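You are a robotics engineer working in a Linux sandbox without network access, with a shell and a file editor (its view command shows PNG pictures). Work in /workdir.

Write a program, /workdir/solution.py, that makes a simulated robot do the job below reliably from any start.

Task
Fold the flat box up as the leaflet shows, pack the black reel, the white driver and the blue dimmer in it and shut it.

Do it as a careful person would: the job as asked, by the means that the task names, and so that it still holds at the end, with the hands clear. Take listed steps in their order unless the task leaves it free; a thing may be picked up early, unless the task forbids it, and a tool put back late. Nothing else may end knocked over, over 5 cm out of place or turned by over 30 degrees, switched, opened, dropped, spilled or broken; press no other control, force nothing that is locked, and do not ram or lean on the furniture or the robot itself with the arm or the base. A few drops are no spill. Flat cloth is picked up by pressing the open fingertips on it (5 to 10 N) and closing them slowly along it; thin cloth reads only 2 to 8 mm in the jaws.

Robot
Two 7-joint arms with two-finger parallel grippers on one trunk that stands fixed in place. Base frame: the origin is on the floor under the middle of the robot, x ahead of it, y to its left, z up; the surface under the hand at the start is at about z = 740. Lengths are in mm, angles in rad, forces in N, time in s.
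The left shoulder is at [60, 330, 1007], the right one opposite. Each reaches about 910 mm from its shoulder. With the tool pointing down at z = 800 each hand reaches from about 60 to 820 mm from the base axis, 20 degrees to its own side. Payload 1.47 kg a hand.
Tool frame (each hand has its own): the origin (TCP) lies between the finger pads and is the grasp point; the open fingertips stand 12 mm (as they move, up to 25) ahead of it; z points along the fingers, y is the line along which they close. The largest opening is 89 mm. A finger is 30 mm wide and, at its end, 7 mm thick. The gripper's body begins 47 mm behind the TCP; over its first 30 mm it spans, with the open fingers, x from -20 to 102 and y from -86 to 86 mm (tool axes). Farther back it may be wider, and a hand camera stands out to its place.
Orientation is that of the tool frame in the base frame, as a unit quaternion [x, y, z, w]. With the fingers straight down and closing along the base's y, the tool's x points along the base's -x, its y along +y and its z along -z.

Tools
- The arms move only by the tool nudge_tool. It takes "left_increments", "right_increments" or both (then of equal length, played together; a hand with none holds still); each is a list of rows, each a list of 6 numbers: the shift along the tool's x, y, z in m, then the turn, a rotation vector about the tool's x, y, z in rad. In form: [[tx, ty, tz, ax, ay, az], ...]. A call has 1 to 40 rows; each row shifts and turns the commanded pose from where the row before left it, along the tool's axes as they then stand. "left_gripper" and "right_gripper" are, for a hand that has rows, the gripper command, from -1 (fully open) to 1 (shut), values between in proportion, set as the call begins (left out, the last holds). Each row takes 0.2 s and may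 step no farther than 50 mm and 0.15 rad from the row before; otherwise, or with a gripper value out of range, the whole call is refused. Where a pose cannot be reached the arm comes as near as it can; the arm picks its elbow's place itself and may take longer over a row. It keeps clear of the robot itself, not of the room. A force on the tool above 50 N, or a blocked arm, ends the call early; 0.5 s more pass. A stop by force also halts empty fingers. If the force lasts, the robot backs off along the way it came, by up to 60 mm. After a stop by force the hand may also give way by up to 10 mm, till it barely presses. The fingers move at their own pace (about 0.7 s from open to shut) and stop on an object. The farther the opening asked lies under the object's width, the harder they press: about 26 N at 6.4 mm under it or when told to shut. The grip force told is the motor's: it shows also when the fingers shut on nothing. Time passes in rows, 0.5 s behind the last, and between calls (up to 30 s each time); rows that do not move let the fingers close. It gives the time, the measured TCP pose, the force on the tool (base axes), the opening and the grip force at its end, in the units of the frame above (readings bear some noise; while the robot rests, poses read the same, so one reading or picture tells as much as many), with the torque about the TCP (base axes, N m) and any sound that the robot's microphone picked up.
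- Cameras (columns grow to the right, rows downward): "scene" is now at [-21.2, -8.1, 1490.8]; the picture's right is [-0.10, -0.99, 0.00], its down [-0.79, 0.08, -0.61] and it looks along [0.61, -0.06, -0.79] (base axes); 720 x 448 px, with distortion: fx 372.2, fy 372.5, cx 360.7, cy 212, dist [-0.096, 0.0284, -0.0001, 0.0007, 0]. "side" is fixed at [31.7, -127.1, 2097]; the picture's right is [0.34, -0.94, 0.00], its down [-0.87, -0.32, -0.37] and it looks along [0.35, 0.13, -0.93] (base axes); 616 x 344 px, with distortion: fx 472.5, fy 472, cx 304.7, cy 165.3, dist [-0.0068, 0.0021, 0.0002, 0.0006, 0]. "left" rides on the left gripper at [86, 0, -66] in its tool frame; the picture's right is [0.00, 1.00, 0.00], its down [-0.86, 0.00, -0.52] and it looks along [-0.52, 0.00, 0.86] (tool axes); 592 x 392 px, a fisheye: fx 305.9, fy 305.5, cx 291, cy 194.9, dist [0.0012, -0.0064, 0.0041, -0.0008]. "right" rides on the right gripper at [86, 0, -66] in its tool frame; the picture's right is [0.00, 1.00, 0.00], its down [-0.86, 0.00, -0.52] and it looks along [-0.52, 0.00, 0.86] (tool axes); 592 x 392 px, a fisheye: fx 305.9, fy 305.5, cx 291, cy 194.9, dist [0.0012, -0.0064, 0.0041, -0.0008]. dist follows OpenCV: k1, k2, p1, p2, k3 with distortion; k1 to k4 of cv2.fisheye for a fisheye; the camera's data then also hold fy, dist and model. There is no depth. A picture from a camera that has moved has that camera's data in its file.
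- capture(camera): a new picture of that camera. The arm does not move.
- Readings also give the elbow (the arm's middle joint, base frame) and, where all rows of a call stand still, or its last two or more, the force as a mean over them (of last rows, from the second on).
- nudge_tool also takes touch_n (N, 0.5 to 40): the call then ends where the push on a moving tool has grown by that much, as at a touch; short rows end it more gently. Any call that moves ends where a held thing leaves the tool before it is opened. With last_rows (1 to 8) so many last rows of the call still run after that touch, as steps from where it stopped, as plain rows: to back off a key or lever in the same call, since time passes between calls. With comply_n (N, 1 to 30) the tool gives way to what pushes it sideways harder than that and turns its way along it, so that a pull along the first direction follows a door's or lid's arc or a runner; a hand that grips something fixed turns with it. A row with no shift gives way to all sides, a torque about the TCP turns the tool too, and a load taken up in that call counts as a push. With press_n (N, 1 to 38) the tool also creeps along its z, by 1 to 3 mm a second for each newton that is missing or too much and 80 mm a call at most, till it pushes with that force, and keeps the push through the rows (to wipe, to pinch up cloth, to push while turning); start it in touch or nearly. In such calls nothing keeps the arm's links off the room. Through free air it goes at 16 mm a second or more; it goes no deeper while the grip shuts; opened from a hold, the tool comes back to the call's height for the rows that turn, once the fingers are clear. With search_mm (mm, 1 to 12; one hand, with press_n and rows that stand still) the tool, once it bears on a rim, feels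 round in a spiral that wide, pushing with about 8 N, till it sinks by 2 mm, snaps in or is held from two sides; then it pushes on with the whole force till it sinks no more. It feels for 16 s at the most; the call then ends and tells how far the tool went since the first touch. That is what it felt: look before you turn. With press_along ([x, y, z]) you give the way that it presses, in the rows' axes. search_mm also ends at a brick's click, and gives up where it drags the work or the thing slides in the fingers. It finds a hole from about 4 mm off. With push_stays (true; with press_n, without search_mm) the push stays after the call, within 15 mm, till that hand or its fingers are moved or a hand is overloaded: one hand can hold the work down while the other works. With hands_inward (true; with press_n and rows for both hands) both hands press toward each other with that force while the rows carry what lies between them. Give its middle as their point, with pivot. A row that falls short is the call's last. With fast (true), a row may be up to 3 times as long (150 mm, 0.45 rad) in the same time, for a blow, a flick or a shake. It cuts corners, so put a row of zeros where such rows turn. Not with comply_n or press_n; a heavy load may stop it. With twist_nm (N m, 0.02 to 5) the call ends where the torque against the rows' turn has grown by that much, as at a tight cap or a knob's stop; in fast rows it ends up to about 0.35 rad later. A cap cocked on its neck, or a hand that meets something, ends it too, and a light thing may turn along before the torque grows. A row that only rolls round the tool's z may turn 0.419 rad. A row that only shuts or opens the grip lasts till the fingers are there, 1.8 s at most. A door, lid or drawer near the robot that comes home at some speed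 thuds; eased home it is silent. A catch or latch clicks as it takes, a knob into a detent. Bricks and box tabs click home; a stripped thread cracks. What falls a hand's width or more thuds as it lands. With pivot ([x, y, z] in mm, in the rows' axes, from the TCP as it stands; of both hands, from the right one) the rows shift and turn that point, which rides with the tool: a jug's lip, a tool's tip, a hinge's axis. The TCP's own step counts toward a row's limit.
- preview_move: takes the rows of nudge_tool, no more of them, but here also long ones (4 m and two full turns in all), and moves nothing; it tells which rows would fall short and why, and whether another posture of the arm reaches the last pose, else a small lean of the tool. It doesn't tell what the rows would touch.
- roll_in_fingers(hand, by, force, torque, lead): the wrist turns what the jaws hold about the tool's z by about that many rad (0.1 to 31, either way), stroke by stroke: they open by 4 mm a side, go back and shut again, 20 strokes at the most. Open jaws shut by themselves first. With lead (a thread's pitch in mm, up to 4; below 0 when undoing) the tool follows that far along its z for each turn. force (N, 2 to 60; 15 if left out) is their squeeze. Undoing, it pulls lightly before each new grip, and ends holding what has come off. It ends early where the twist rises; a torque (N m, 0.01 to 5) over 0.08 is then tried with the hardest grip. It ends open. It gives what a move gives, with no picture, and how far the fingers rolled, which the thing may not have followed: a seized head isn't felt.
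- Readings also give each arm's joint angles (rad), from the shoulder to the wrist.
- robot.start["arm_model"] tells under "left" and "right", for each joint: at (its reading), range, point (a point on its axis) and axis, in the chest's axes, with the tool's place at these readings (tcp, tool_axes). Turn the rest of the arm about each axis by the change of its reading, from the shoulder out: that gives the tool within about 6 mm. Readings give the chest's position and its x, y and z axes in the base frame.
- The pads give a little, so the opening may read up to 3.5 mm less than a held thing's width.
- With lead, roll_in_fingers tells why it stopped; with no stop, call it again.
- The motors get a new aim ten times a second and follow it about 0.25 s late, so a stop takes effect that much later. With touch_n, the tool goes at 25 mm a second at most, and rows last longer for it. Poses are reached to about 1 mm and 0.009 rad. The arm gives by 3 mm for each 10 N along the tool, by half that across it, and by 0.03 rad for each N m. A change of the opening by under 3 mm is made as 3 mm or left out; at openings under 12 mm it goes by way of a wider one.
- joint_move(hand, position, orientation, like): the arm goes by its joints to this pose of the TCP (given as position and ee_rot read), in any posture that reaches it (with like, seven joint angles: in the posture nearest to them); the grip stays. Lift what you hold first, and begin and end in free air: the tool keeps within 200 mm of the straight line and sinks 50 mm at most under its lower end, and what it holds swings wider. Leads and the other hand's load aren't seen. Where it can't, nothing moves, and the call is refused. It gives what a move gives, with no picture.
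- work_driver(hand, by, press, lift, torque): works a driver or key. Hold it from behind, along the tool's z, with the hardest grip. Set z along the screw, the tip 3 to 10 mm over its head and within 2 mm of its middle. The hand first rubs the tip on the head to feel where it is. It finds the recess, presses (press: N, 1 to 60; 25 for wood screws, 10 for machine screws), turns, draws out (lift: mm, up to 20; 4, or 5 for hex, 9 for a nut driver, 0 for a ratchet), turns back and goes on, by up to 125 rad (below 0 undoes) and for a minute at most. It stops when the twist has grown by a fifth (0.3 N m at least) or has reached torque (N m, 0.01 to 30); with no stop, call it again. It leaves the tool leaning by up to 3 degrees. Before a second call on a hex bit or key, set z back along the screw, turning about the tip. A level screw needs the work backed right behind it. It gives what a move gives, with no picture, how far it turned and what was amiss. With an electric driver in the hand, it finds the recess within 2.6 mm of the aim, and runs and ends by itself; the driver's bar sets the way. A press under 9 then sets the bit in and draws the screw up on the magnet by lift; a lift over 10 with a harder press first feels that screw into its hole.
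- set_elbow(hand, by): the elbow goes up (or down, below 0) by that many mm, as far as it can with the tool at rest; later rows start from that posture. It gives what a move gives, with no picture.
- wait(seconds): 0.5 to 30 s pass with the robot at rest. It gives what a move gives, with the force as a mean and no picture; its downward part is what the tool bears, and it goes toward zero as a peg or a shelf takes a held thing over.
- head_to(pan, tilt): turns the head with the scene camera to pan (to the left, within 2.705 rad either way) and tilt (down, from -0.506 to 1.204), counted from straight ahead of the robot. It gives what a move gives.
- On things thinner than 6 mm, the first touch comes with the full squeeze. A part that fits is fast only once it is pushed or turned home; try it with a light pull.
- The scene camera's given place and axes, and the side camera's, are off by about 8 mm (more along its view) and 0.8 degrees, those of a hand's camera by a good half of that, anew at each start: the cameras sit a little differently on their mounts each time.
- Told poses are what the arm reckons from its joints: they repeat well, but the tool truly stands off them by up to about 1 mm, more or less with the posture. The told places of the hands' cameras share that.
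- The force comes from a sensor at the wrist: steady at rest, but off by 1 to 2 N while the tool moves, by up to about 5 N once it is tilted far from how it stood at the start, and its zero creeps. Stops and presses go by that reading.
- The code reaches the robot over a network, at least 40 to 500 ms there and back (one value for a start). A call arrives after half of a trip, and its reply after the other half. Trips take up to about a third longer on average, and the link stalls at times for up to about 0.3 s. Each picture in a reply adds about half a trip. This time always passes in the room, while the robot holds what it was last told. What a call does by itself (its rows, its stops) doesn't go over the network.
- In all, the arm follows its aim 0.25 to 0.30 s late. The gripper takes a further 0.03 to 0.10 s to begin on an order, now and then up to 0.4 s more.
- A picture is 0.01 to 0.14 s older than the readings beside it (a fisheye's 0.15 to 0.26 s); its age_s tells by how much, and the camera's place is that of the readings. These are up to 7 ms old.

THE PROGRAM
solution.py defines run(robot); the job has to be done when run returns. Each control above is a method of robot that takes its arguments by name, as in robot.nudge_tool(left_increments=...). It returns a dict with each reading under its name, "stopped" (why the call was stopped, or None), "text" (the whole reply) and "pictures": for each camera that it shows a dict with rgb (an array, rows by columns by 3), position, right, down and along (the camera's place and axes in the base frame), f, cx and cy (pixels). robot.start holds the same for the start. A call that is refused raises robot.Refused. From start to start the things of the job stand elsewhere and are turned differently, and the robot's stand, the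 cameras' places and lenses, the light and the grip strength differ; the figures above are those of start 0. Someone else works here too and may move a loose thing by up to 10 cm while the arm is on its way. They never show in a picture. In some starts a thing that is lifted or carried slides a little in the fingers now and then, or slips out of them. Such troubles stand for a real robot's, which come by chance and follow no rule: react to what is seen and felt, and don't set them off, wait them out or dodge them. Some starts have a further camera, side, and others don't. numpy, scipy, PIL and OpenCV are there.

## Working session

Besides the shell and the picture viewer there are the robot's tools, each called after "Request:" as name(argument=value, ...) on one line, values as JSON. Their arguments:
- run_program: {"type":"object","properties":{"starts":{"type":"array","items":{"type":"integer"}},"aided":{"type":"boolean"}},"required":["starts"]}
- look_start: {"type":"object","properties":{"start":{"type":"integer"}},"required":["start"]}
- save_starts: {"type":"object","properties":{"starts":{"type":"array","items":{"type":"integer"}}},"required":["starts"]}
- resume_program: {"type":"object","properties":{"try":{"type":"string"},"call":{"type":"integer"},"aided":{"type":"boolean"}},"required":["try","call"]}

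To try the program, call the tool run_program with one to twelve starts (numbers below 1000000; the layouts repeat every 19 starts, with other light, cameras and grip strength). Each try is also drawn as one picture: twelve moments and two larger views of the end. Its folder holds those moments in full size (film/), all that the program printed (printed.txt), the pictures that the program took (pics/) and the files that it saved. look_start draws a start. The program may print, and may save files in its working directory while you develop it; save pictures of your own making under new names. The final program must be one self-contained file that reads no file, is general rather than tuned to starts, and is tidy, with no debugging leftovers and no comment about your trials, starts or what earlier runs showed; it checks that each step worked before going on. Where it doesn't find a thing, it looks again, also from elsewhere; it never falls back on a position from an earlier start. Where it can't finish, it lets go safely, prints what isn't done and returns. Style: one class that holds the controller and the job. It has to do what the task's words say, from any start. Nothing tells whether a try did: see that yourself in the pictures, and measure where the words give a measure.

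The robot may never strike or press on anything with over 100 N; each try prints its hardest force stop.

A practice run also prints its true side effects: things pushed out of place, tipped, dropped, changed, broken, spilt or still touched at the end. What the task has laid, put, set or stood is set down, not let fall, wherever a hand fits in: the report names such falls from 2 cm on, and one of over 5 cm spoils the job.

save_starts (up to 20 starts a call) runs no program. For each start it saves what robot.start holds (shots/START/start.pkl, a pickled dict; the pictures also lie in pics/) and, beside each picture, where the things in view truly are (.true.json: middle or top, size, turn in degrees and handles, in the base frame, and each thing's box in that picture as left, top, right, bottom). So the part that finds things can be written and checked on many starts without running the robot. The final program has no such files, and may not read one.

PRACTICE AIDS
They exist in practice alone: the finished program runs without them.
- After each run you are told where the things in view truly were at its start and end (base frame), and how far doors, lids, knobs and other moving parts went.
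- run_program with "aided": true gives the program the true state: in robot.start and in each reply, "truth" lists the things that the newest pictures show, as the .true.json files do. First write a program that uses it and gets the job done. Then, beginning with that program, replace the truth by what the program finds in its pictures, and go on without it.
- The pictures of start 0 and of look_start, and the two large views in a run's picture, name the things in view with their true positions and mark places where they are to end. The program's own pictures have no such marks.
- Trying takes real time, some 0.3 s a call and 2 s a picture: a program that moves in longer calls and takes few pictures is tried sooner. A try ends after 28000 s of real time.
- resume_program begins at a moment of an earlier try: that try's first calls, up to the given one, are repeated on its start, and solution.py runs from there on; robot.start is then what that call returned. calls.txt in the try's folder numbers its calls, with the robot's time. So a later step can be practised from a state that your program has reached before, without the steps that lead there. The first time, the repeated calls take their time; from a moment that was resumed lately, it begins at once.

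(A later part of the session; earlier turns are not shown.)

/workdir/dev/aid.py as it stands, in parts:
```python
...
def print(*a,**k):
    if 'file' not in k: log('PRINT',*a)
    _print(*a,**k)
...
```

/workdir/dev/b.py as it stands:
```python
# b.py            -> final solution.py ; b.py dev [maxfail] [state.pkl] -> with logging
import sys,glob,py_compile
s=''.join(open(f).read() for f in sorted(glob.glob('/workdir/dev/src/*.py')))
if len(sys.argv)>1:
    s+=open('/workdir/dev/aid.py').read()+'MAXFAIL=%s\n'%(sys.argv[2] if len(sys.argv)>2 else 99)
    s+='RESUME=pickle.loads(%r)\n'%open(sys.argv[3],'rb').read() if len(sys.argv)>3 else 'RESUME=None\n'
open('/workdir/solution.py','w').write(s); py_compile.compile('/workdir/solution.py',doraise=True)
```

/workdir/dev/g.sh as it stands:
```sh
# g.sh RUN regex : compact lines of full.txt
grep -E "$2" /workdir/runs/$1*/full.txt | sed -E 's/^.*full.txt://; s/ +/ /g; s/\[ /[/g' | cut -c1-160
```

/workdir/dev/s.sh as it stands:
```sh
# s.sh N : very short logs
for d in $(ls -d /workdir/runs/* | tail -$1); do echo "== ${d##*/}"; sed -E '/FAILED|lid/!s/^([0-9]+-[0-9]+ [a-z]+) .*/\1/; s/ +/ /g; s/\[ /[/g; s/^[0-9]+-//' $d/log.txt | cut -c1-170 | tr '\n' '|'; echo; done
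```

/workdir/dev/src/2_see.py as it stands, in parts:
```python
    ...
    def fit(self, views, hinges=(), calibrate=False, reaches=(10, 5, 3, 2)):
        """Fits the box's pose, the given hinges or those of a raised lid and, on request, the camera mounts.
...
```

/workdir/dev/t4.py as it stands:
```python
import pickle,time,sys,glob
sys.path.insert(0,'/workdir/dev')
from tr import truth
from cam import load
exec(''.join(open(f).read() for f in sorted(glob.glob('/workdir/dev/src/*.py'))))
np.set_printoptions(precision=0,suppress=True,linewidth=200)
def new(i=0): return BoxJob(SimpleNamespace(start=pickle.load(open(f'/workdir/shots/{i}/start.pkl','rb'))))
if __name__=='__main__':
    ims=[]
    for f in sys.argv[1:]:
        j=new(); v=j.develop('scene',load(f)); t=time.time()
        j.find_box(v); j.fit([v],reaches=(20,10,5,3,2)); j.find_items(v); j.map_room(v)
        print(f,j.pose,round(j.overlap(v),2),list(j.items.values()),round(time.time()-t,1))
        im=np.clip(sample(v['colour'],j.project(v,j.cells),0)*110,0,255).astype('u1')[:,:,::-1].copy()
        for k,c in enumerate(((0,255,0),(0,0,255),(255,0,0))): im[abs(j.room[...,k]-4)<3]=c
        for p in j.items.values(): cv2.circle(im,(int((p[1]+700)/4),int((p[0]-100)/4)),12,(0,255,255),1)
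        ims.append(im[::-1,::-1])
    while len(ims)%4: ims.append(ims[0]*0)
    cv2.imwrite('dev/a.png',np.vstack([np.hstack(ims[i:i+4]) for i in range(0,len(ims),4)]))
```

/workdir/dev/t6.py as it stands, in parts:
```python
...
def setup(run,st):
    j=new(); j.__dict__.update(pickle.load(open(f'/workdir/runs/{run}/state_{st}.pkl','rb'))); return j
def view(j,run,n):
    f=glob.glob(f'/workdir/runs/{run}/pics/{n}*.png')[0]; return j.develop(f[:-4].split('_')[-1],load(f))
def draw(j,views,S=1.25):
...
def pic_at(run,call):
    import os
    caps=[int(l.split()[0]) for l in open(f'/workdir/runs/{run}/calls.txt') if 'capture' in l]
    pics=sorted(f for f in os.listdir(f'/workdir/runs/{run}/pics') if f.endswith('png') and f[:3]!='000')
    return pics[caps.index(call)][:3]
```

```bash
cd /workdir
python3 dev/b.py dev 3; rm -r dev/src_v2; cp -r dev/src dev/src_v2
```

```text
(no output)
```

Request:
run_program(starts=[9,10,11,12,13,14], aided=true)

```text
start 9: the program ran to its end; ended at 1255 s after 490 calls; force stops 0; side effects: none; picture: runs/045_start9/film.png
truly, at the start (base frame, mm): flat box middle [480.0, 202.0, 741.0], turned -31.0 degrees; black reel middle [701.0, -115.0, 748.0], turned -154.0 degrees; flat box inside top [481.0, 204.0, 743.0], turned -31.0 degrees; white driver middle [474.0, -168.0, 749.0], turned -142.0 degrees; blue dimmer middle [472.0, -48.0, 749.0], turned 107.0 degrees; flat box left side middle [389.0, 256.0, 741.0], turned to 0.0 degrees (shut 90.0, open 0.0); flat box front wall middle [423.0, 106.0, 741.0], turned to -0.0 degrees (shut 90.0, open 0.0); flat box left front ear middle [332.0, 159.0, 741.0], turned to -0.0 degrees (shut 90.0, open 0.0); flat box wall top middle [409.0, 82.0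, 741.0], turned to -0.0 degrees (shut 90.0, open 0.0); flat box inner wall middle [395.0, 59.0, 741.0], turned to 0.0 degrees (shut 90.0, open 0.0); flat box left back ear middle [445.0, 351.0, 741.0], turned to 0.0 degrees (shut 90.0, open 0.0); flat box back wall middle [537.0, 298.0, 741.0], turned to -0.0 degrees (shut 90.0, open 0.0); flat box right side middle [571.0, 148.0, 741.0], turned to 0.0 degrees (shut 90.0, open 0.0); flat box right front ear middle [514.0, 51.0, 741.0], turned to -0.0 degrees (shut 90.0, open 0.0); flat box right back ear middle [628.0, 243.0, 741.0], turned to 0.0 degrees (shut 90.0, open 0.0); flat box lid middle [591.0, 389.0, 741.0], turned to 0.0 degrees (shut 90.0, open 0.0)
truly, at the end (base frame, mm): flat box middle [435.0, 130.0, 741.0], turned -11.0 degrees; black reel middle [410.0, 165.0, 751.0], turned -165.0 degrees; flat box inside top [436.0, 132.0, 743.0], turned -11.0 degrees; white driver middle [430.0, 96.0, 752.0], turned 169.0 degrees; blue dimmer middle [477.0, 155.0, 752.0], turned 169.0 degrees
truly, parts that move: flat box left side turns from 90 (shut) to 0 (open) degrees: 0 at the start, 0 to 159.9 on the way, 90.4 at the end; flat box front wall turns from 90 (shut) to 0 (open) degrees: -0 at the start, -0 to 90.7 on the way, 89.4 at the end; flat box left front ear turns from 90 (shut) to 0 (open) degrees: -0 at the start, -75.6 to 157.8 on the way, 89.6 at the end; flat box wall top turns from 90 (shut) to 0 (open) degrees: -0 at the start, -0 to 98.5 on the way, 88.5 at the end; flat box inner wall turns from 90 (shut) to 0 (open) degrees: 0 at the start, 0 to 108.8 on the way, 90.7 at the end; flat box left back ear turns from 90 (shut) to 0 (open) degrees: 0 at the start, -75.5 to 164 on the way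, 89.5 at the end; flat box back wall turns from 90 (shut) to 0 (open) degrees: -0 at the start, -1 to 90.6 on the way, 87.5 at the end; flat box right side turns from 90 (shut) to 0 (open) degrees: 0 at the start, 0 to 160 on the way, 91.1 at the end
The box is folded, packed and shut.

start 10: the program ran to its end; ended at 1196 s after 455 calls; force stops 0; side effects: none; picture: runs/045_start10/film.png
truly, at the start (base frame, mm): flat box middle [501.0, 130.0, 741.0], turned 23.0 degrees; black reel middle [622.0, -127.0, 748.0], turned -30.0 degrees; flat box inside top [500.0, 132.0, 743.0], turned 23.0 degrees; white driver middle [416.0, -180.0, 749.0], turned 120.0 degrees; blue dimmer middle [333.0, -93.0, 749.0], turned -121.0 degrees; flat box left side middle [403.0, 88.0, 741.0], turned to 0.0 degrees (shut 90.0, open 0.0); flat box back wall middle [457.0, 232.0, 741.0], turned to -0.0 degrees (shut 90.0, open 0.0); flat box left back ear middle [360.0, 190.0, 741.0], turned to 0.0 degrees (shut 90.0, open 0.0); flat box inner wall middle [567.0, -23.0, 741.0], turned to 0.0 degrees (shut 90.0, open 0.0); flat box front wall middle [545.0, 28.0, 741.0], turned to -0.0 degrees (shut 90.0, open 0.0); flat box left front ear middle [448.0, -15.0, 741.0], turned to -0.0 degrees (shut 90.0, open 0.0); flat box right side middle [598.0, 172.0, 741.0], turned to 0.0 degrees (shut 90.0, open 0.0); flat box right back ear middle [555.0, 274.0, 741.0], turned to 0.0 degrees (shut 90.0, open 0.0); flat box wall top middle [556.0, 2.0, 741.0], turned to -0.0 degrees (shut 90.0, open 0.0); flat box lid middle [415.0, 330.0, 741.0], turned to 0.0 degrees (shut 90.0, open 0.0); flat box left lid wing middle [326.0, 295.0, 741.0], turned to 0.0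 degrees (shut 90.0, open 0.0)
truly, at the end (base frame, mm): flat box middle [404.0, 167.0, 741.0], turned -13.0 degrees; black reel middle [379.0, 201.0, 751.0], turned -43.0 degrees; flat box inside top [404.0, 168.0, 743.0], turned -13.0 degrees; white driver middle [397.0, 132.0, 752.0], turned 167.0 degrees; blue dimmer middle [444.0, 188.0, 752.0], turned 167.0 degrees; flat box left back ear middle [370.0, 260.0, 765.0], turned to 89.5 degrees (shut 90.0, open 0.0)
truly, parts that move: flat box left side turns from 90 (shut) to 0 (open) degrees: 0 at the start, 0 to 158.4 on the way, 91 at the end; flat box back wall turns from 90 (shut) to 0 (open) degrees: -0 at the start, -0.8 to 90.7 on the way, 87.5 at the end; flat box left back ear turns from 90 (shut) to 0 (open) degrees: 0 at the start, -71 to 163 on the way, 89.5 at the end; flat box inner wall turns from 90 (shut) to 0 (open) degrees: 0 at the start, 0 to 108.8 on the way, 89.6 at the end; flat box front wall turns from 90 (shut) to 0 (open) degrees: -0 at the start, -0 to 90.7 on the way, 89.4 at the end; flat box left front ear turns from 90 (shut) to 0 (open) degrees: -0 at the start, -71 to 162.2 on the way, 89.6 at the end; flat box right side turns from 90 (shut) to 0 (open) degrees: 0 at the start, 0 to 160.2 on the way, 91.5 at the end; flat box right back ear turns from 90 (shut) to 0 (open) degrees: 0 at the start, -76.5 to 162.1 on the way, 89.5 at the end
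The box is folded, packed and shut.

start 11: the program ran to its end; ended at 1282 s after 471 calls; force stops 0; side effects: none; picture: runs/045_start11/film.png
truly, at the start (base frame, mm): flat box middle [349.0, 69.0, 741.0], turned -27.0 degrees; black reel middle [236.0, -257.0, 748.0], turned -10.0 degrees; flat box inside top [350.0, 71.0, 743.0], turned -27.0 degrees; white driver middle [366.0, -203.0, 749.0], turned 96.0 degrees; blue dimmer middle [457.0, -272.0, 749.0], turned 77.0 degrees; flat box right side middle [443.0, 21.0, 741.0], turned to 0.0 degrees (shut 90.0, open 0.0); flat box right back ear middle [494.0, 119.0, 741.0], turned to 0.0 degrees (shut 90.0, open 0.0); flat box back wall middle [400.0, 168.0, 741.0], turned to -0.0 degrees (shut 90.0, open 0.0); flat box right front ear middle [392.0, -79.0, 741.0], turned to -0.0 degrees (shut 90.0, open 0.0); flat box right lid wing middle [536.0, 221.0, 741.0], turned to 0.0 degrees (shut 90.0, open 0.0); flat box front wall middle [298.0, -30.0, 741.0], turned to -0.0 degrees (shut 90.0, open 0.0); flat box lid middle [449.0, 262.0, 741.0], turned to 0.0 degrees (shut 90.0, open 0.0); flat box left side middle [255.0, 118.0, 741.0], turned to -0.0 degrees (shut 90.0, open 0.0); flat box wall top middle [285.0, -54.0, 741.0], turned to -0.0 degrees (shut 90.0, open 0.0); flat box left back ear middle [306.0, 216.0, 741.0], turned to 0.0 degrees (shut 90.0, open 0.0); box leaflet middle [746.0, 140.0, 873.0], turned -86.0 degrees
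truly, at the end (base frame, mm): flat box middle [478.0, 93.0, 741.0], turned 12.0 degrees; black reel middle [236.0, -257.0, 748.0], turned -10.0 degrees; flat box inside top [477.0, 94.0, 743.0], turned 12.0 degrees; white driver middle [366.0, -203.0, 749.0], turned 96.0 degrees; blue dimmer middle [457.0, -272.0, 749.0], turned 77.0 degrees; flat box wall top middle [495.0, 11.0, 791.0], turned to 90.0 degrees (shut 90.0, open 0.0); flat box inner wall middle [494.0, 15.0, 766.0], turned to 89.2 degrees (shut 90.0, open 0.0); flat box front wall middle [496.0, 8.0, 766.0], turned to 89.4 degrees (shut 90.0, open 0.0); flat box left front ear middle [444.0, 0.0, 766.0], turned to 89.6 degrees (shut 90.0, open 0.0); flat box right front ear middle [546.0, 22.0, 765.0], turned to 89.6 degrees (shut 90.0, open 0.0); flat box left side middle [398.0, 76.0, 766.0], turned to 90.6 degrees (shut 90.0, open 0.0); flat box right side middle [557.0, 110.0, 766.0], turned to 91.5 degrees (shut 90.0, open 0.0); flat box left back ear middle [408.0, 162.0, 766.0], turned to 92.3 degrees (shut 90.0, open 0.0); flat box right back ear middle [513.0, 184.0, 765.0], turned to 92.8 degrees (shut 90.0, open 0.0); flat box left lid wing middle [373.0, 223.0, 858.0], turned to 95.0 degrees (shut 90.0, open 0.0); flat box back wall middle [456.0, 195.0, 758.0], turned to 43.5 degrees (shut 90.0, open 0.0)
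truly, parts that move: flat box right side turns from 90 (shut) to 0 (open) degrees: 0 at the start, 0 to 160.3 on the way, 91.5 at the end; flat box right back ear turns from 90 (shut) to 0 (open) degrees: 0 at the start, -76.9 to 162.3 on the way, 92.8 at the end; flat box back wall turns from 90 (shut) to 0 (open) degrees: -0 at the start, -0.9 to 90.6 on the way, 43.5 at the end; flat box right front ear turns from 90 (shut) to 0 (open) degrees: -0 at the start, -77 to 162.6 on the way, 89.6 at the end; flat box right lid wing turns from 90 (shut) to 0 (open) degrees: 0 at the start, 0 to 163.9 on the way, 95.8 at the end; flat box front wall turns from 90 (shut) to 0 (open) degrees: -0 at the start, -0 to 90.7 on the way, 89.4 at the end; flat box lid turns from 90 (shut) to 0 (open) degrees: 0 at the start, 0 to 34.5 on the way, 15.7 at the end; flat box left side turns from 90 (shut) to 0 (open) degrees: -0 at the start, -0 to 159.3 on the way, 90.6 at the end
While trying to pack the black reel: the hand cannot get at the black reel
While trying to pack the black reel: the hand cannot get at the black reel
While trying to pack the black reel: the hand cannot get at the black reel
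While trying to pack the black reel: the hand cannot get at the black reel

start 12: the program ran to its end; ended at 1427 s after 541 calls; force stops 0; side effects: none; picture: runs/045_start12/film.png
truly, at the start (base frame, mm): flat box middle [422.0, 71.0, 741.0], turned 15.0 degrees; black reel middle [518.0, -180.0, 748.0], turned -132.0 degrees; flat box inside top [422.0, 73.0, 743.0], turned 15.0 degrees; white driver middle [469.0, -386.0, 749.0], turned -37.0 degrees; blue dimmer middle [616.0, -245.0, 749.0], turned 58.0 degrees; flat box left front ear middle [350.0, -65.0, 741.0], turned to -0.0 degrees (shut 90.0, open 0.0); flat box left side middle [320.0, 43.0, 741.0], turned to -0.0 degrees (shut 90.0, open 0.0); flat box back wall middle [393.0, 179.0, 741.0], turned to -0.0 degrees (shut 90.0, open 0.0); flat box inner wall middle [467.0, -89.0, 741.0], turned to -0.0 degrees (shut 90.0, open 0.0); flat box left back ear middle [291.0, 150.0, 741.0], turned to 0.0 degrees (shut 90.0, open 0.0); flat box front wall middle [452.0, -36.0, 741.0], turned to -0.0 degrees (shut 90.0, open 0.0); flat box wall top middle [459.0, -63.0, 741.0], turned to -0.0 degrees (shut 90.0, open 0.0); flat box right side middle [525.0, 100.0, 741.0], turned to -0.0 degrees (shut 90.0, open 0.0); flat box right back ear middle [495.0, 206.0, 741.0], turned to 0.0 degrees (shut 90.0, open 0.0); flat box right front ear middle [554.0, -9.0, 741.0], turned to -0.0 degrees (shut 90.0, open 0.0); flat box lid middle [365.0, 281.0, 741.0], turned to -0.0 degrees (shut 90.0, open 0.0)
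truly, at the end (base frame, mm): flat box middle [415.0, 52.0, 741.0], turned 6.0 degrees; black reel middle [379.0, 75.0, 751.0], turned -126.0 degrees; flat box inside top [415.0, 53.0, 743.0], turned 6.0 degrees; white driver middle [420.0, 15.0, 752.0], turned 6.0 degrees; blue dimmer middle [446.0, 84.0, 752.0], turned 6.0 degrees; white tray middle [510.0, 578.0, 753.0], turned -90.0 degrees
truly, parts that move: flat box left front ear turns from 90 (shut) to 0 (open) degrees: -0 at the start, -71.1 to 160.7 on the way, 89.6 at the end; flat box left side turns from 90 (shut) to 0 (open) degrees: -0 at the start, -0 to 158.4 on the way, 91 at the end; flat box back wall turns from 90 (shut) to 0 (open) degrees: -0 at the start, -0.9 to 90.7 on the way, 87.4 at the end; flat box inner wall turns from 90 (shut) to 0 (open) degrees: -0 at the start, -0 to 108.5 on the way, 91.4 at the end; flat box left back ear turns from 90 (shut) to 0 (open) degrees: 0 at the start, -71.1 to 160.9 on the way, 89.5 at the end; flat box front wall turns from 90 (shut) to 0 (open) degrees: -0 at the start, -0 to 90.7 on the way, 89.4 at the end; flat box wall top turns from 90 (shut) to 0 (open) degrees: -0 at the start, -0 to 97.8 on the way, 87.8 at the end; flat box right side turns from 90 (shut) to 0 (open) degrees: -0 at the start, -0 to 159.9 on the way, 91.5 at the end
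The box is folded, packed and shut.

start 13: the program ran to its end; ended at 1386 s after 485 calls; force stops 0; side effects: none; picture: runs/045_start13/film.png
truly, at the start (base frame, mm): flat box middle [426.0, 90.0, 741.0], turned 5.0 degrees; black reel middle [373.0, -298.0, 748.0], turned -175.0 degrees; flat box inside top [426.0, 92.0, 743.0], turned 5.0 degrees; white driver middle [355.0, -185.0, 749.0], turned -37.0 degrees; blue dimmer middle [467.0, -226.0, 749.0], turned -54.0 degrees; flat box right side middle [531.0, 100.0, 741.0], turned to 0.0 degrees (shut 90.0, open 0.0); flat box front wall middle [436.0, -21.0, 741.0], turned to -0.0 degrees (shut 90.0, open 0.0); flat box right front ear middle [542.0, -12.0, 741.0], turned to -0.0 degrees (shut 90.0, open 0.0); flat box wall top middle [439.0, -49.0, 741.0], turned to -0.0 degrees (shut 90.0, open 0.0); flat box left side middle [320.0, 80.0, 741.0], turned to 0.0 degrees (shut 90.0, open 0.0); flat box back wall middle [415.0, 201.0, 741.0], turned to -0.0 degrees (shut 90.0, open 0.0); flat box inner wall middle [441.0, -76.0, 741.0], turned to 0.0 degrees (shut 90.0, open 0.0); flat box right back ear middle [521.0, 210.0, 741.0], turned to 0.0 degrees (shut 90.0, open 0.0); flat box left front ear middle [331.0, -32.0, 741.0], turned to -0.0 degrees (shut 90.0, open 0.0); box leaflet middle [723.0, 5.0, 873.0], turned -76.0 degrees; flat box left back ear middle [310.0, 190.0, 741.0], turned to 0.0 degrees (shut 90.0, open 0.0)
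truly, at the end (base frame, mm): flat box middle [420.0, 87.0, 741.0], turned -7.0 degrees; black reel middle [390.0, 119.0, 751.0], turned -143.0 degrees; flat box inside top [420.0, 89.0, 743.0], turned -7.0 degrees; white driver middle [417.0, 52.0, 752.0], turned -7.0 degrees; blue dimmer middle [456.0, 113.0, 752.0], turned -7.0 degrees; white tray middle [410.0, 628.0, 753.0], turned -90.0 degrees
truly, parts that move: flat box right side turns from 90 (shut) to 0 (open) degrees: 0 at the start, 0 to 160.2 on the way, 91.5 at the end; flat box front wall turns from 90 (shut) to 0 (open) degrees: -0 at the start, -0 to 90.6 on the way, 89.4 at the end; flat box right front ear turns from 90 (shut) to 0 (open) degrees: -0 at the start, -76.5 to 161.7 on the way, 89.6 at the end; flat box wall top turns from 90 (shut) to 0 (open) degrees: -0 at the start, -0 to 98.7 on the way, 89.9 at the end; flat box left side turns from 90 (shut) to 0 (open) degrees: 0 at the start, 0 to 158 on the way, 90.9 at the end; flat box back wall turns from 90 (shut) to 0 (open) degrees: -0 at the start, -0.9 to 90.6 on the way, 87.5 at the end; flat box inner wall turns from 90 (shut) to 0 (open) degrees: 0 at the start, 0 to 108.7 on the way, 89.3 at the end; flat box right back ear turns from 90 (shut) to 0 (open) degrees: 0 at the start, -76.4 to 161.4 on the way, 89.5 at the end
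While trying to pack the white driver: stopped in row 6 (right hand): the held thing left the tool; the commanded pose is now the measured one
While trying to pack the white driver: stopped in row 5 (right hand): the held thing left the tool; the commanded pose is now the measured one
The box is folded, packed and shut.

start 14: the program ran to its end; ended at 1197 s after 504 calls; force stops 0; side effects: none; picture: runs/045_start14/film.png
truly, at the start (base frame, mm): flat box middle [465.0, 225.0, 741.0], turned -7.0 degrees; black reel middle [673.0, 58.0, 748.0], turned 45.0 degrees; flat box inside top [465.0, 227.0, 743.0], turned -7.0 degrees; white driver middle [543.0, -119.0, 749.0], turned -22.0 degrees; blue dimmer middle [444.0, -21.0, 749.0], turned 67.0 degrees; flat box inner wall middle [446.0, 59.0, 741.0], turned to 0.0 degrees (shut 90.0, open 0.0); flat box wall top middle [449.0, 87.0, 741.0], turned to -0.0 degrees (shut 90.0, open 0.0); flat box front wall middle [452.0, 114.0, 741.0], turned to -0.0 degrees (shut 90.0, open 0.0); flat box right front ear middle [557.0, 101.0, 741.0], turned to -0.0 degrees (shut 90.0, open 0.0); flat box left side middle [359.0, 237.0, 741.0], turned to 0.0 degrees (shut 90.0, open 0.0); flat box left back ear middle [372.0, 347.0, 741.0], turned to 0.0 degrees (shut 90.0, open 0.0); flat box left front ear middle [347.0, 125.0, 741.0], turned to -0.0 degrees (shut 90.0, open 0.0); flat box back wall middle [477.0, 336.0, 741.0], turned to -0.0 degrees (shut 90.0, open 0.0); flat box left lid wing middle [394.0, 455.0, 741.0], turned to 0.0 degrees (shut 90.0, open 0.0); flat box right side middle [570.0, 213.0, 741.0], turned to 0.0 degrees (shut 90.0, open 0.0); flat box lid middle [490.0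, 441.0, 741.0], turned to 0.0 degrees (shut 90.0, open 0.0)
truly, at the end (base frame, mm): flat box middle [426.0, 145.0, 741.0], turned -12.0 degrees; black reel middle [410.0, 164.0, 751.0], turned 32.0 degrees; flat box inside top [426.0, 146.0, 743.0], turned -12.0 degrees; white driver middle [544.0, -119.0, 749.0], turned -23.0 degrees; blue dimmer middle [444.0, -21.0, 749.0], turned 67.0 degrees; flat box wall top middle [408.0, 63.0, 791.0], turned to 87.1 degrees (shut 90.0, open 0.0); flat box inner wall middle [409.0, 67.0, 767.0], turned to 92.1 degrees (shut 90.0, open 0.0); flat box front wall middle [407.0, 60.0, 766.0], turned to 89.4 degrees (shut 90.0, open 0.0); flat box right front ear middle [459.0, 52.0, 765.0], turned to 89.6 degrees (shut 90.0, open 0.0); flat box left front ear middle [357.0, 74.0, 766.0], turned to 89.6 degrees (shut 90.0, open 0.0); flat box right side middle [505.0, 127.0, 766.0], turned to 91.2 degrees (shut 90.0, open 0.0); flat box left side middle [346.0, 162.0, 766.0], turned to 90.2 degrees (shut 90.0, open 0.0); flat box right lid wing middle [528.0, 261.0, 862.0], turned to 95.3 degrees (shut 90.0, open 0.0); flat box right back ear middle [496.0, 214.0, 765.0], turned to 92.0 degrees (shut 90.0, open 0.0); flat box left lid wing middle [380.0, 293.0, 862.0], turned to 93.2 degrees (shut 90.0, open 0.0); flat box lid middle [458.0, 293.0, 852.0], turned to 23.7 degrees (shut 90.0, open 0.0)
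truly, parts that move: flat box inner wall turns from 90 (shut) to 0 (open) degrees: 0 at the start, 0 to 108.9 on the way, 92.1 at the end; flat box wall top turns from 90 (shut) to 0 (open) degrees: -0 at the start, -0 to 98.6 on the way, 87.1 at the end; flat box front wall turns from 90 (shut) to 0 (open) degrees: -0 at the start, -0 to 90.6 on the way, 89.4 at the end; flat box right front ear turns from 90 (shut) to 0 (open) degrees: -0 at the start, -76.7 to 161.1 on the way, 89.6 at the end; flat box left side turns from 90 (shut) to 0 (open) degrees: 0 at the start, 0 to 157.2 on the way, 90.2 at the end; flat box left back ear turns from 90 (shut) to 0 (open) degrees: 0 at the start, -68.3 to 162.1 on the way, 92.1 at the end; flat box left front ear turns from 90 (shut) to 0 (open) degrees: -0 at the start, -68.4 to 159.6 on the way, 89.6 at the end; flat box back wall turns from 90 (shut) to 0 (open) degrees: -0 at the start, -1 to 90.6 on the way, 44.6 at the end
While trying to fold in the far front ear: the box is no longer where it was
While trying to pack the black reel: the box is no longer where it was
While trying to pack the black reel: the box is no longer where it was
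While trying to pack the black reel: stopped in row 9 (right hand): the held thing left the tool; the commanded pose is now the measured one
While trying to pack the white driver: the box is no longer where it was
```

```bash
cd /workdir; sh dev/s.sh 6
```

```text
== 045_start10
24 blank|56 side|90 side|113 ear|134 ear|136 slide [503.7 131.3 23.4] -> [399.7 167.3 -12. ]|166 ear|188 ear| ! 228 ['heard: click, click']|243 over|274 wing|305 wing|334 flap|362 wall|382 reel|402 driver|422 dimmer|454 lid BW87/88 L92/94 F88/86 NBE92/90 FBE92/90|PRINT The box is folded, packed and shut.|end 1195.5 elbow -462.1 2|
== 045_start11
23 blank|24 slide [349.8 68.9 -27.3] -> [405.8 104.9 -24. ]|37 slide [357.1 73.6 -27.1] -> [405.1 109.6 -24. ]|50 slide [363.7 78.1 -26.9] -> [403.7 102.1 -24. ]|66 slide [368.4 80.2 -26.6] -> [400.4 92.2 -18. ]|79 slide [373.7 83. -25.5] -> [405.7 107. -24. ]|93 slide [379.4 88. -25.4] -> [403.4 112. -24. ]|138 side|170 side|172 slide [383.4 90.9 -25.2] -> [415.4 78.9 12. ]|201 ear|222 ear|244 ear|267 ear| ! 310 ['heard: click, click']|323 over|325 slide [419.1 80.5 12.3] -> [475.1 92.5 12. ]|365 wing|396 wing|425 flap|455 wall|PRINT While trying to pack the black reel: the hand cannot get at the black reel|459 reel FAILED |PRINT While trying to pack the black reel: the hand cannot get at the black reel|463 reel FAILED |PRINT While trying to pack the black reel: the hand cannot get at the black reel|467 reel FAILED |PRINT While trying to pack the black reel: the hand cannot get at the black reel|471 reel FAILED |end 1281.4 elbow -539.0 77|
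== 045_start12
24 blank|25 slide [422.8 70.9 15.3] -> [478.8 94.9 18. ]|38 slide [430.6 75. 15.7] -> [478.6 99. 18. ]|51 slide [437. 78.4 16. ] -> [485. 90.4 18. ]|66 slide [442.2 80.2 16.4] -> [482.2 92.2 18. ]|82 slide [450. 82.5 16.8] -> [482. 94.5 18. ]|98 slide [455.1 84.5 16.9] -> [479.1 96.5 18. ]|141 side|173 side|193 ear|215 ear|217 slide [461.7 87.8 18.6] -> [461.7 99.8 -6. ]|248 ear|270 ear| ! 309 ['heard: click, click']|322 over|353 wing|355 slide [467.5 100.7 -7.2] -> [411.5 52.7 6. ]|393 wing|421 flap|448 wall|468 reel|488 driver|509 dimmer|540 lid BW87/87 L91/92 F88/87 NBE89/90 FBE92/90|PRINT The box is folded, packed and shut.|end 1426.7 elbow -506.9 1|
== 045_start13
23 blank|53 side|55 slide [428.5 89.8 6.2] -> [404.5 89.8 18. ]|97 side|117 ear|138 ear|140 slide [405.3 89.6 18.7] -> [413.3 89.6 -6. ]|170 ear|192 ear| ! 232 ['heard: click, click']|245 over|277 wing|308 wing|338 flap|366 wall|386 reel| ! 395 ['stopped in row 6 (right hand): the held thing left the tool; the commanded pose is now the measured one']|PRINT While trying to pack the white driver: stopped in row 6 (right hand): the held thing left the tool; the commanded pose is now the measured one|400 driver FAILED | ! 408 ['stopped in row 5 (right hand): the held thing left the tool; the commanded pose is now the measured one']|PRINT While trying to pack the white driver: stopped in row 5 (right hand): the held thing left the tool; the commanded pose is now the measured one|413 driver FAILED |433 driver|453 dimmer|484 lid BW87/88 L92/94 F88/86 NBE92/90 FBE89/90|PRINT The box is folded, packed and shut.|end 1386.0 elbow -502.0 1|
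== 045_start14
23 blank|24 slide [465.4 224.3 -6.7] -> [489.4 248.3 -6. ]|37 slide [468.3 226.9 -6.7] -> [492.3 250.9 -6. ]|82 side|116 side|137 ear|139 slide [473.6 232.3 -6.7] -> [465.6 232.3 30. ]|169 ear|171 slide [468.5 232. 30.1] -> [428.5 244. -30. ]|181 slide [436. 229.6 -17.7] -> [428. 241.6 -30. ]|PRINT While trying to fold in the far front ear: the box is no longer where it was|188 ear FAILED NS86/90 FFE-44/-44|210 ear|232 ear|234 slide [429.4 242.5 -29.7] -> [397.4 266.5 0. ]| ! 282 ['heard: click, click']|296 over|298 slide [399.7 266.2 -0.2] -> [423.7 146.2 -12. ]|337 wing|368 wing|398 flap|426 wall|PRINT While trying to pack the black reel: the box is no longer where it was|447 reel FAILED BW53/45 L16/24 F53/50|PRINT While trying to pack the black reel: the box is no longer where it was|468 reel FAILED BW56/45 L11/24 F61/50| ! 478 ['stopped in row 9 (right hand): the held thing left the tool; the commanded pose is now the measured one']|PRINT While trying to pack the black reel: stopped in row 9 (right hand): the held thing left the tool; the commanded pose is now the measured one|483 reel|PRINT While trying to pack the white driver: the box is no longer where it was|504 driver FAILED |end 1197.0 elbow -394.0 292|
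== 045_start9
24 blank|25 slide [480.3 201.5 -30.4] -> [504.3 237.5 -24. ]|70 side|72 slide [487.1 207.2 -29.2] -> [423.1 207.2 -24. ]|115 side|137 ear|157 ear|179 ear|203 ear|205 slide [423.3 207. -24.3] -> [407.3 231. 0. ]| ! 253 ['heard: click, click']|267 over|269 slide [408.6 228.1 0.2] -> [432.6 132.1 -12. ]|308 wing|339 wing|369 flap|397 wall|417 reel|438 driver|458 dimmer|489 lid BW87/88 L91/93 F88/87 NBE92/90 FBE89/90|PRINT The box is folded, packed and shut.|end 1255.0 elbow -541.9 199|
```

```bash
cd /workdir
sh dev/g.sh 045_start12 '^ *!? ?(2[6-9]|3[0-6]) '; echo; sh dev/g.sh 045_start14 '^(42[6-9]|43[0-9]|44[0-7]|45[6-8]|47[7-9]|48[0-3]|49[2-4]).*(TRACK|track|carry|set_down|FAILED|wall|reel)'; grep -n -m3 -i 'touch' runs/045_start12/full.txt
```

```text
26 travel L[-0.7 210.1 111.2] F[-0. -0. -0.3] w0.0 R[-1. -60.3 109.1] F[0.1 0.5 -0.1] w0.0 
27 track L[-0.7 210.1 111.2] F[-0. -0. -0.] w0.0 R[-1. -60.3 109.1] F[-0. -0. -0.] w0.0 
28 track L[-0.7 210.1 111.2] F[-0. -0. -0.] w0.0 R[-1. -60.3 109.1] F[-0. -0. -0.] w0.0 
28 TRACK [0.8 -0.1 0.3] [0.4 -0.2 0.4]
29 press L[-0. 208.9 8.8] F[0.4 -0. 0.3] w0.0 R[-0.6 -59.9 9.3] F[0.1 -0.3 0.1] w0.0 
30 press L[-0.1 209.6 2.9] F[3.8 0.4 -7.1] w0.0 R[1. -60.4 3.5] F[1.3 0.9 -4.1] w0.0 
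31 press L[-0. 209.6 2.6] F[3.2 -1.1 -14.5] w0.0 R[1.1 -60.3 3.1] F[2.8 0.8 -10.9] w0.0 [423. 71. 15.]
32 press L[0. 209.6 2.7] F[-0.8 -0.5 -12.2] w0.0 R[1.2 -60.3 2.9] F[1.7 1.4 -13.9] w0.0 [423. 72. 15.]
 ! 33 []
33 slide L[2.8 210.5 3.1] F[1.4 0.1 -3.1] w0.0 R[7.2 -58.8 3.8] F[0.8 0.8 -2.8] w0.0 [430. 76. 16.]
34 rise L[2.8 210.5 3.2] F[0.1 0.2 -1.4] w0.0 R[7.1 -58.7 3.7] F[-1.3 -0.7 -2. ] w0.0 
35 rise L[2.1 210.8 115.7] F[0.3 0. 0.3] w0.0 R[6.6 -58.9 3.7] F[-0.1 -0.4 -2.7] w0.0 [430. 75. 16.]
36 rise L[2.1 210.7 115.7] F[0.4 0.3 0.3] w0.0 R[6. -58.9 115.5] F[-0.1 -0.2 0.4] w0.0 

434 carry R[259.7 -38.2 75.5] F[-0.3 -0.1 0.3] w55.2 reel[674 58 816]/45
435 travel R[34. -92.1 75.7] F[-0.5 -0.2 0.3] w55.2 reel[442 55 816]/32
436 travel R[-31.5 28.8 75.9] F[0.1 -0.1 -0.1] w55.2 reel[405 187 816]/32
437 track R[-31.5 28.8 75.9] F[-0. -0. -0.] w55.2 
438 track R[-31.5 28.8 75.9] F[-0. -0. -0.] w55.2 
438 TRACK [2.8 7.5 -0.7] [0.3 1.4 -0.2]
439 let_go R[-31.6 34.6 71.7] F[-0.1 0.3 0.1] w55.2 reel[403 187 812]/32
440 travel R[259.1 -36. 71.7] F[-0.1 0.4 -0.1] w55.2 reel[672 57 812]/44
441 set_down R[259.7 -34.5 7.7] F[0.3 -0.3 -0.3] w55.2 reel[673 58 748]/44
442 set_down R[258.1 -36. 10.5] F[0.2 -0.2 -0. ] w68.5 
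426-447 reel FAILED BW53/45 L16/24 F53/50
456 travel R[35.2 -92.4 75. ] F[0.1 0.1 0.1] w55.2 reel[443 55 815]/32
457 travel R[-32.8 28.3 76.5] F[0. -0.2 0.6] w55.2 reel[403 187 817]/32
458 track R[-32.8 28.3 76.5] F[-0. -0. -0.] w55.2 
447-468 reel FAILED BW56/45 L11/24 F61/50
477 travel R[34.5 -89.6 76.7] F[-0.1 -0.2 0.2] w55.2 reel[442 57 817]/32
478 travel R[-31.8 28. 74.8] F[0.1 0.2 -0.1] w48.8 reel[410 164 751]/32
494 track R[-0.1 -34.1 70.9] F[-0. -0. -0.] w34.0 
483-504 driver FAILED 
```

```bash
cd /workdir/dev; cat > t7.py <<'E'
from t6 import *
run='045_start14'; j=setup(run,426); print(j.pose,[round(j.fold[k]) for k in ('back wall','lid','flap')])
n=[int(l.split()[0]) for l in open(f'/workdir/runs/{run}/full.txt') if 'TRACK' in l and int(l.split()[0])>426][0]
V=[view(j,run,pic_at(run,c)) for c in (n-1,n)]
print(j.fit(V),j.pose,[round(j.fold[k]) for k in ('back wall','lid','flap')]); draw(j,V,1.25)
E
python3 t7.py
```

```text
[426.5 144.8 -12.4] [45, 23, 49]
343 [426.3 146.4 -12.2] [48, 21, 46]
```

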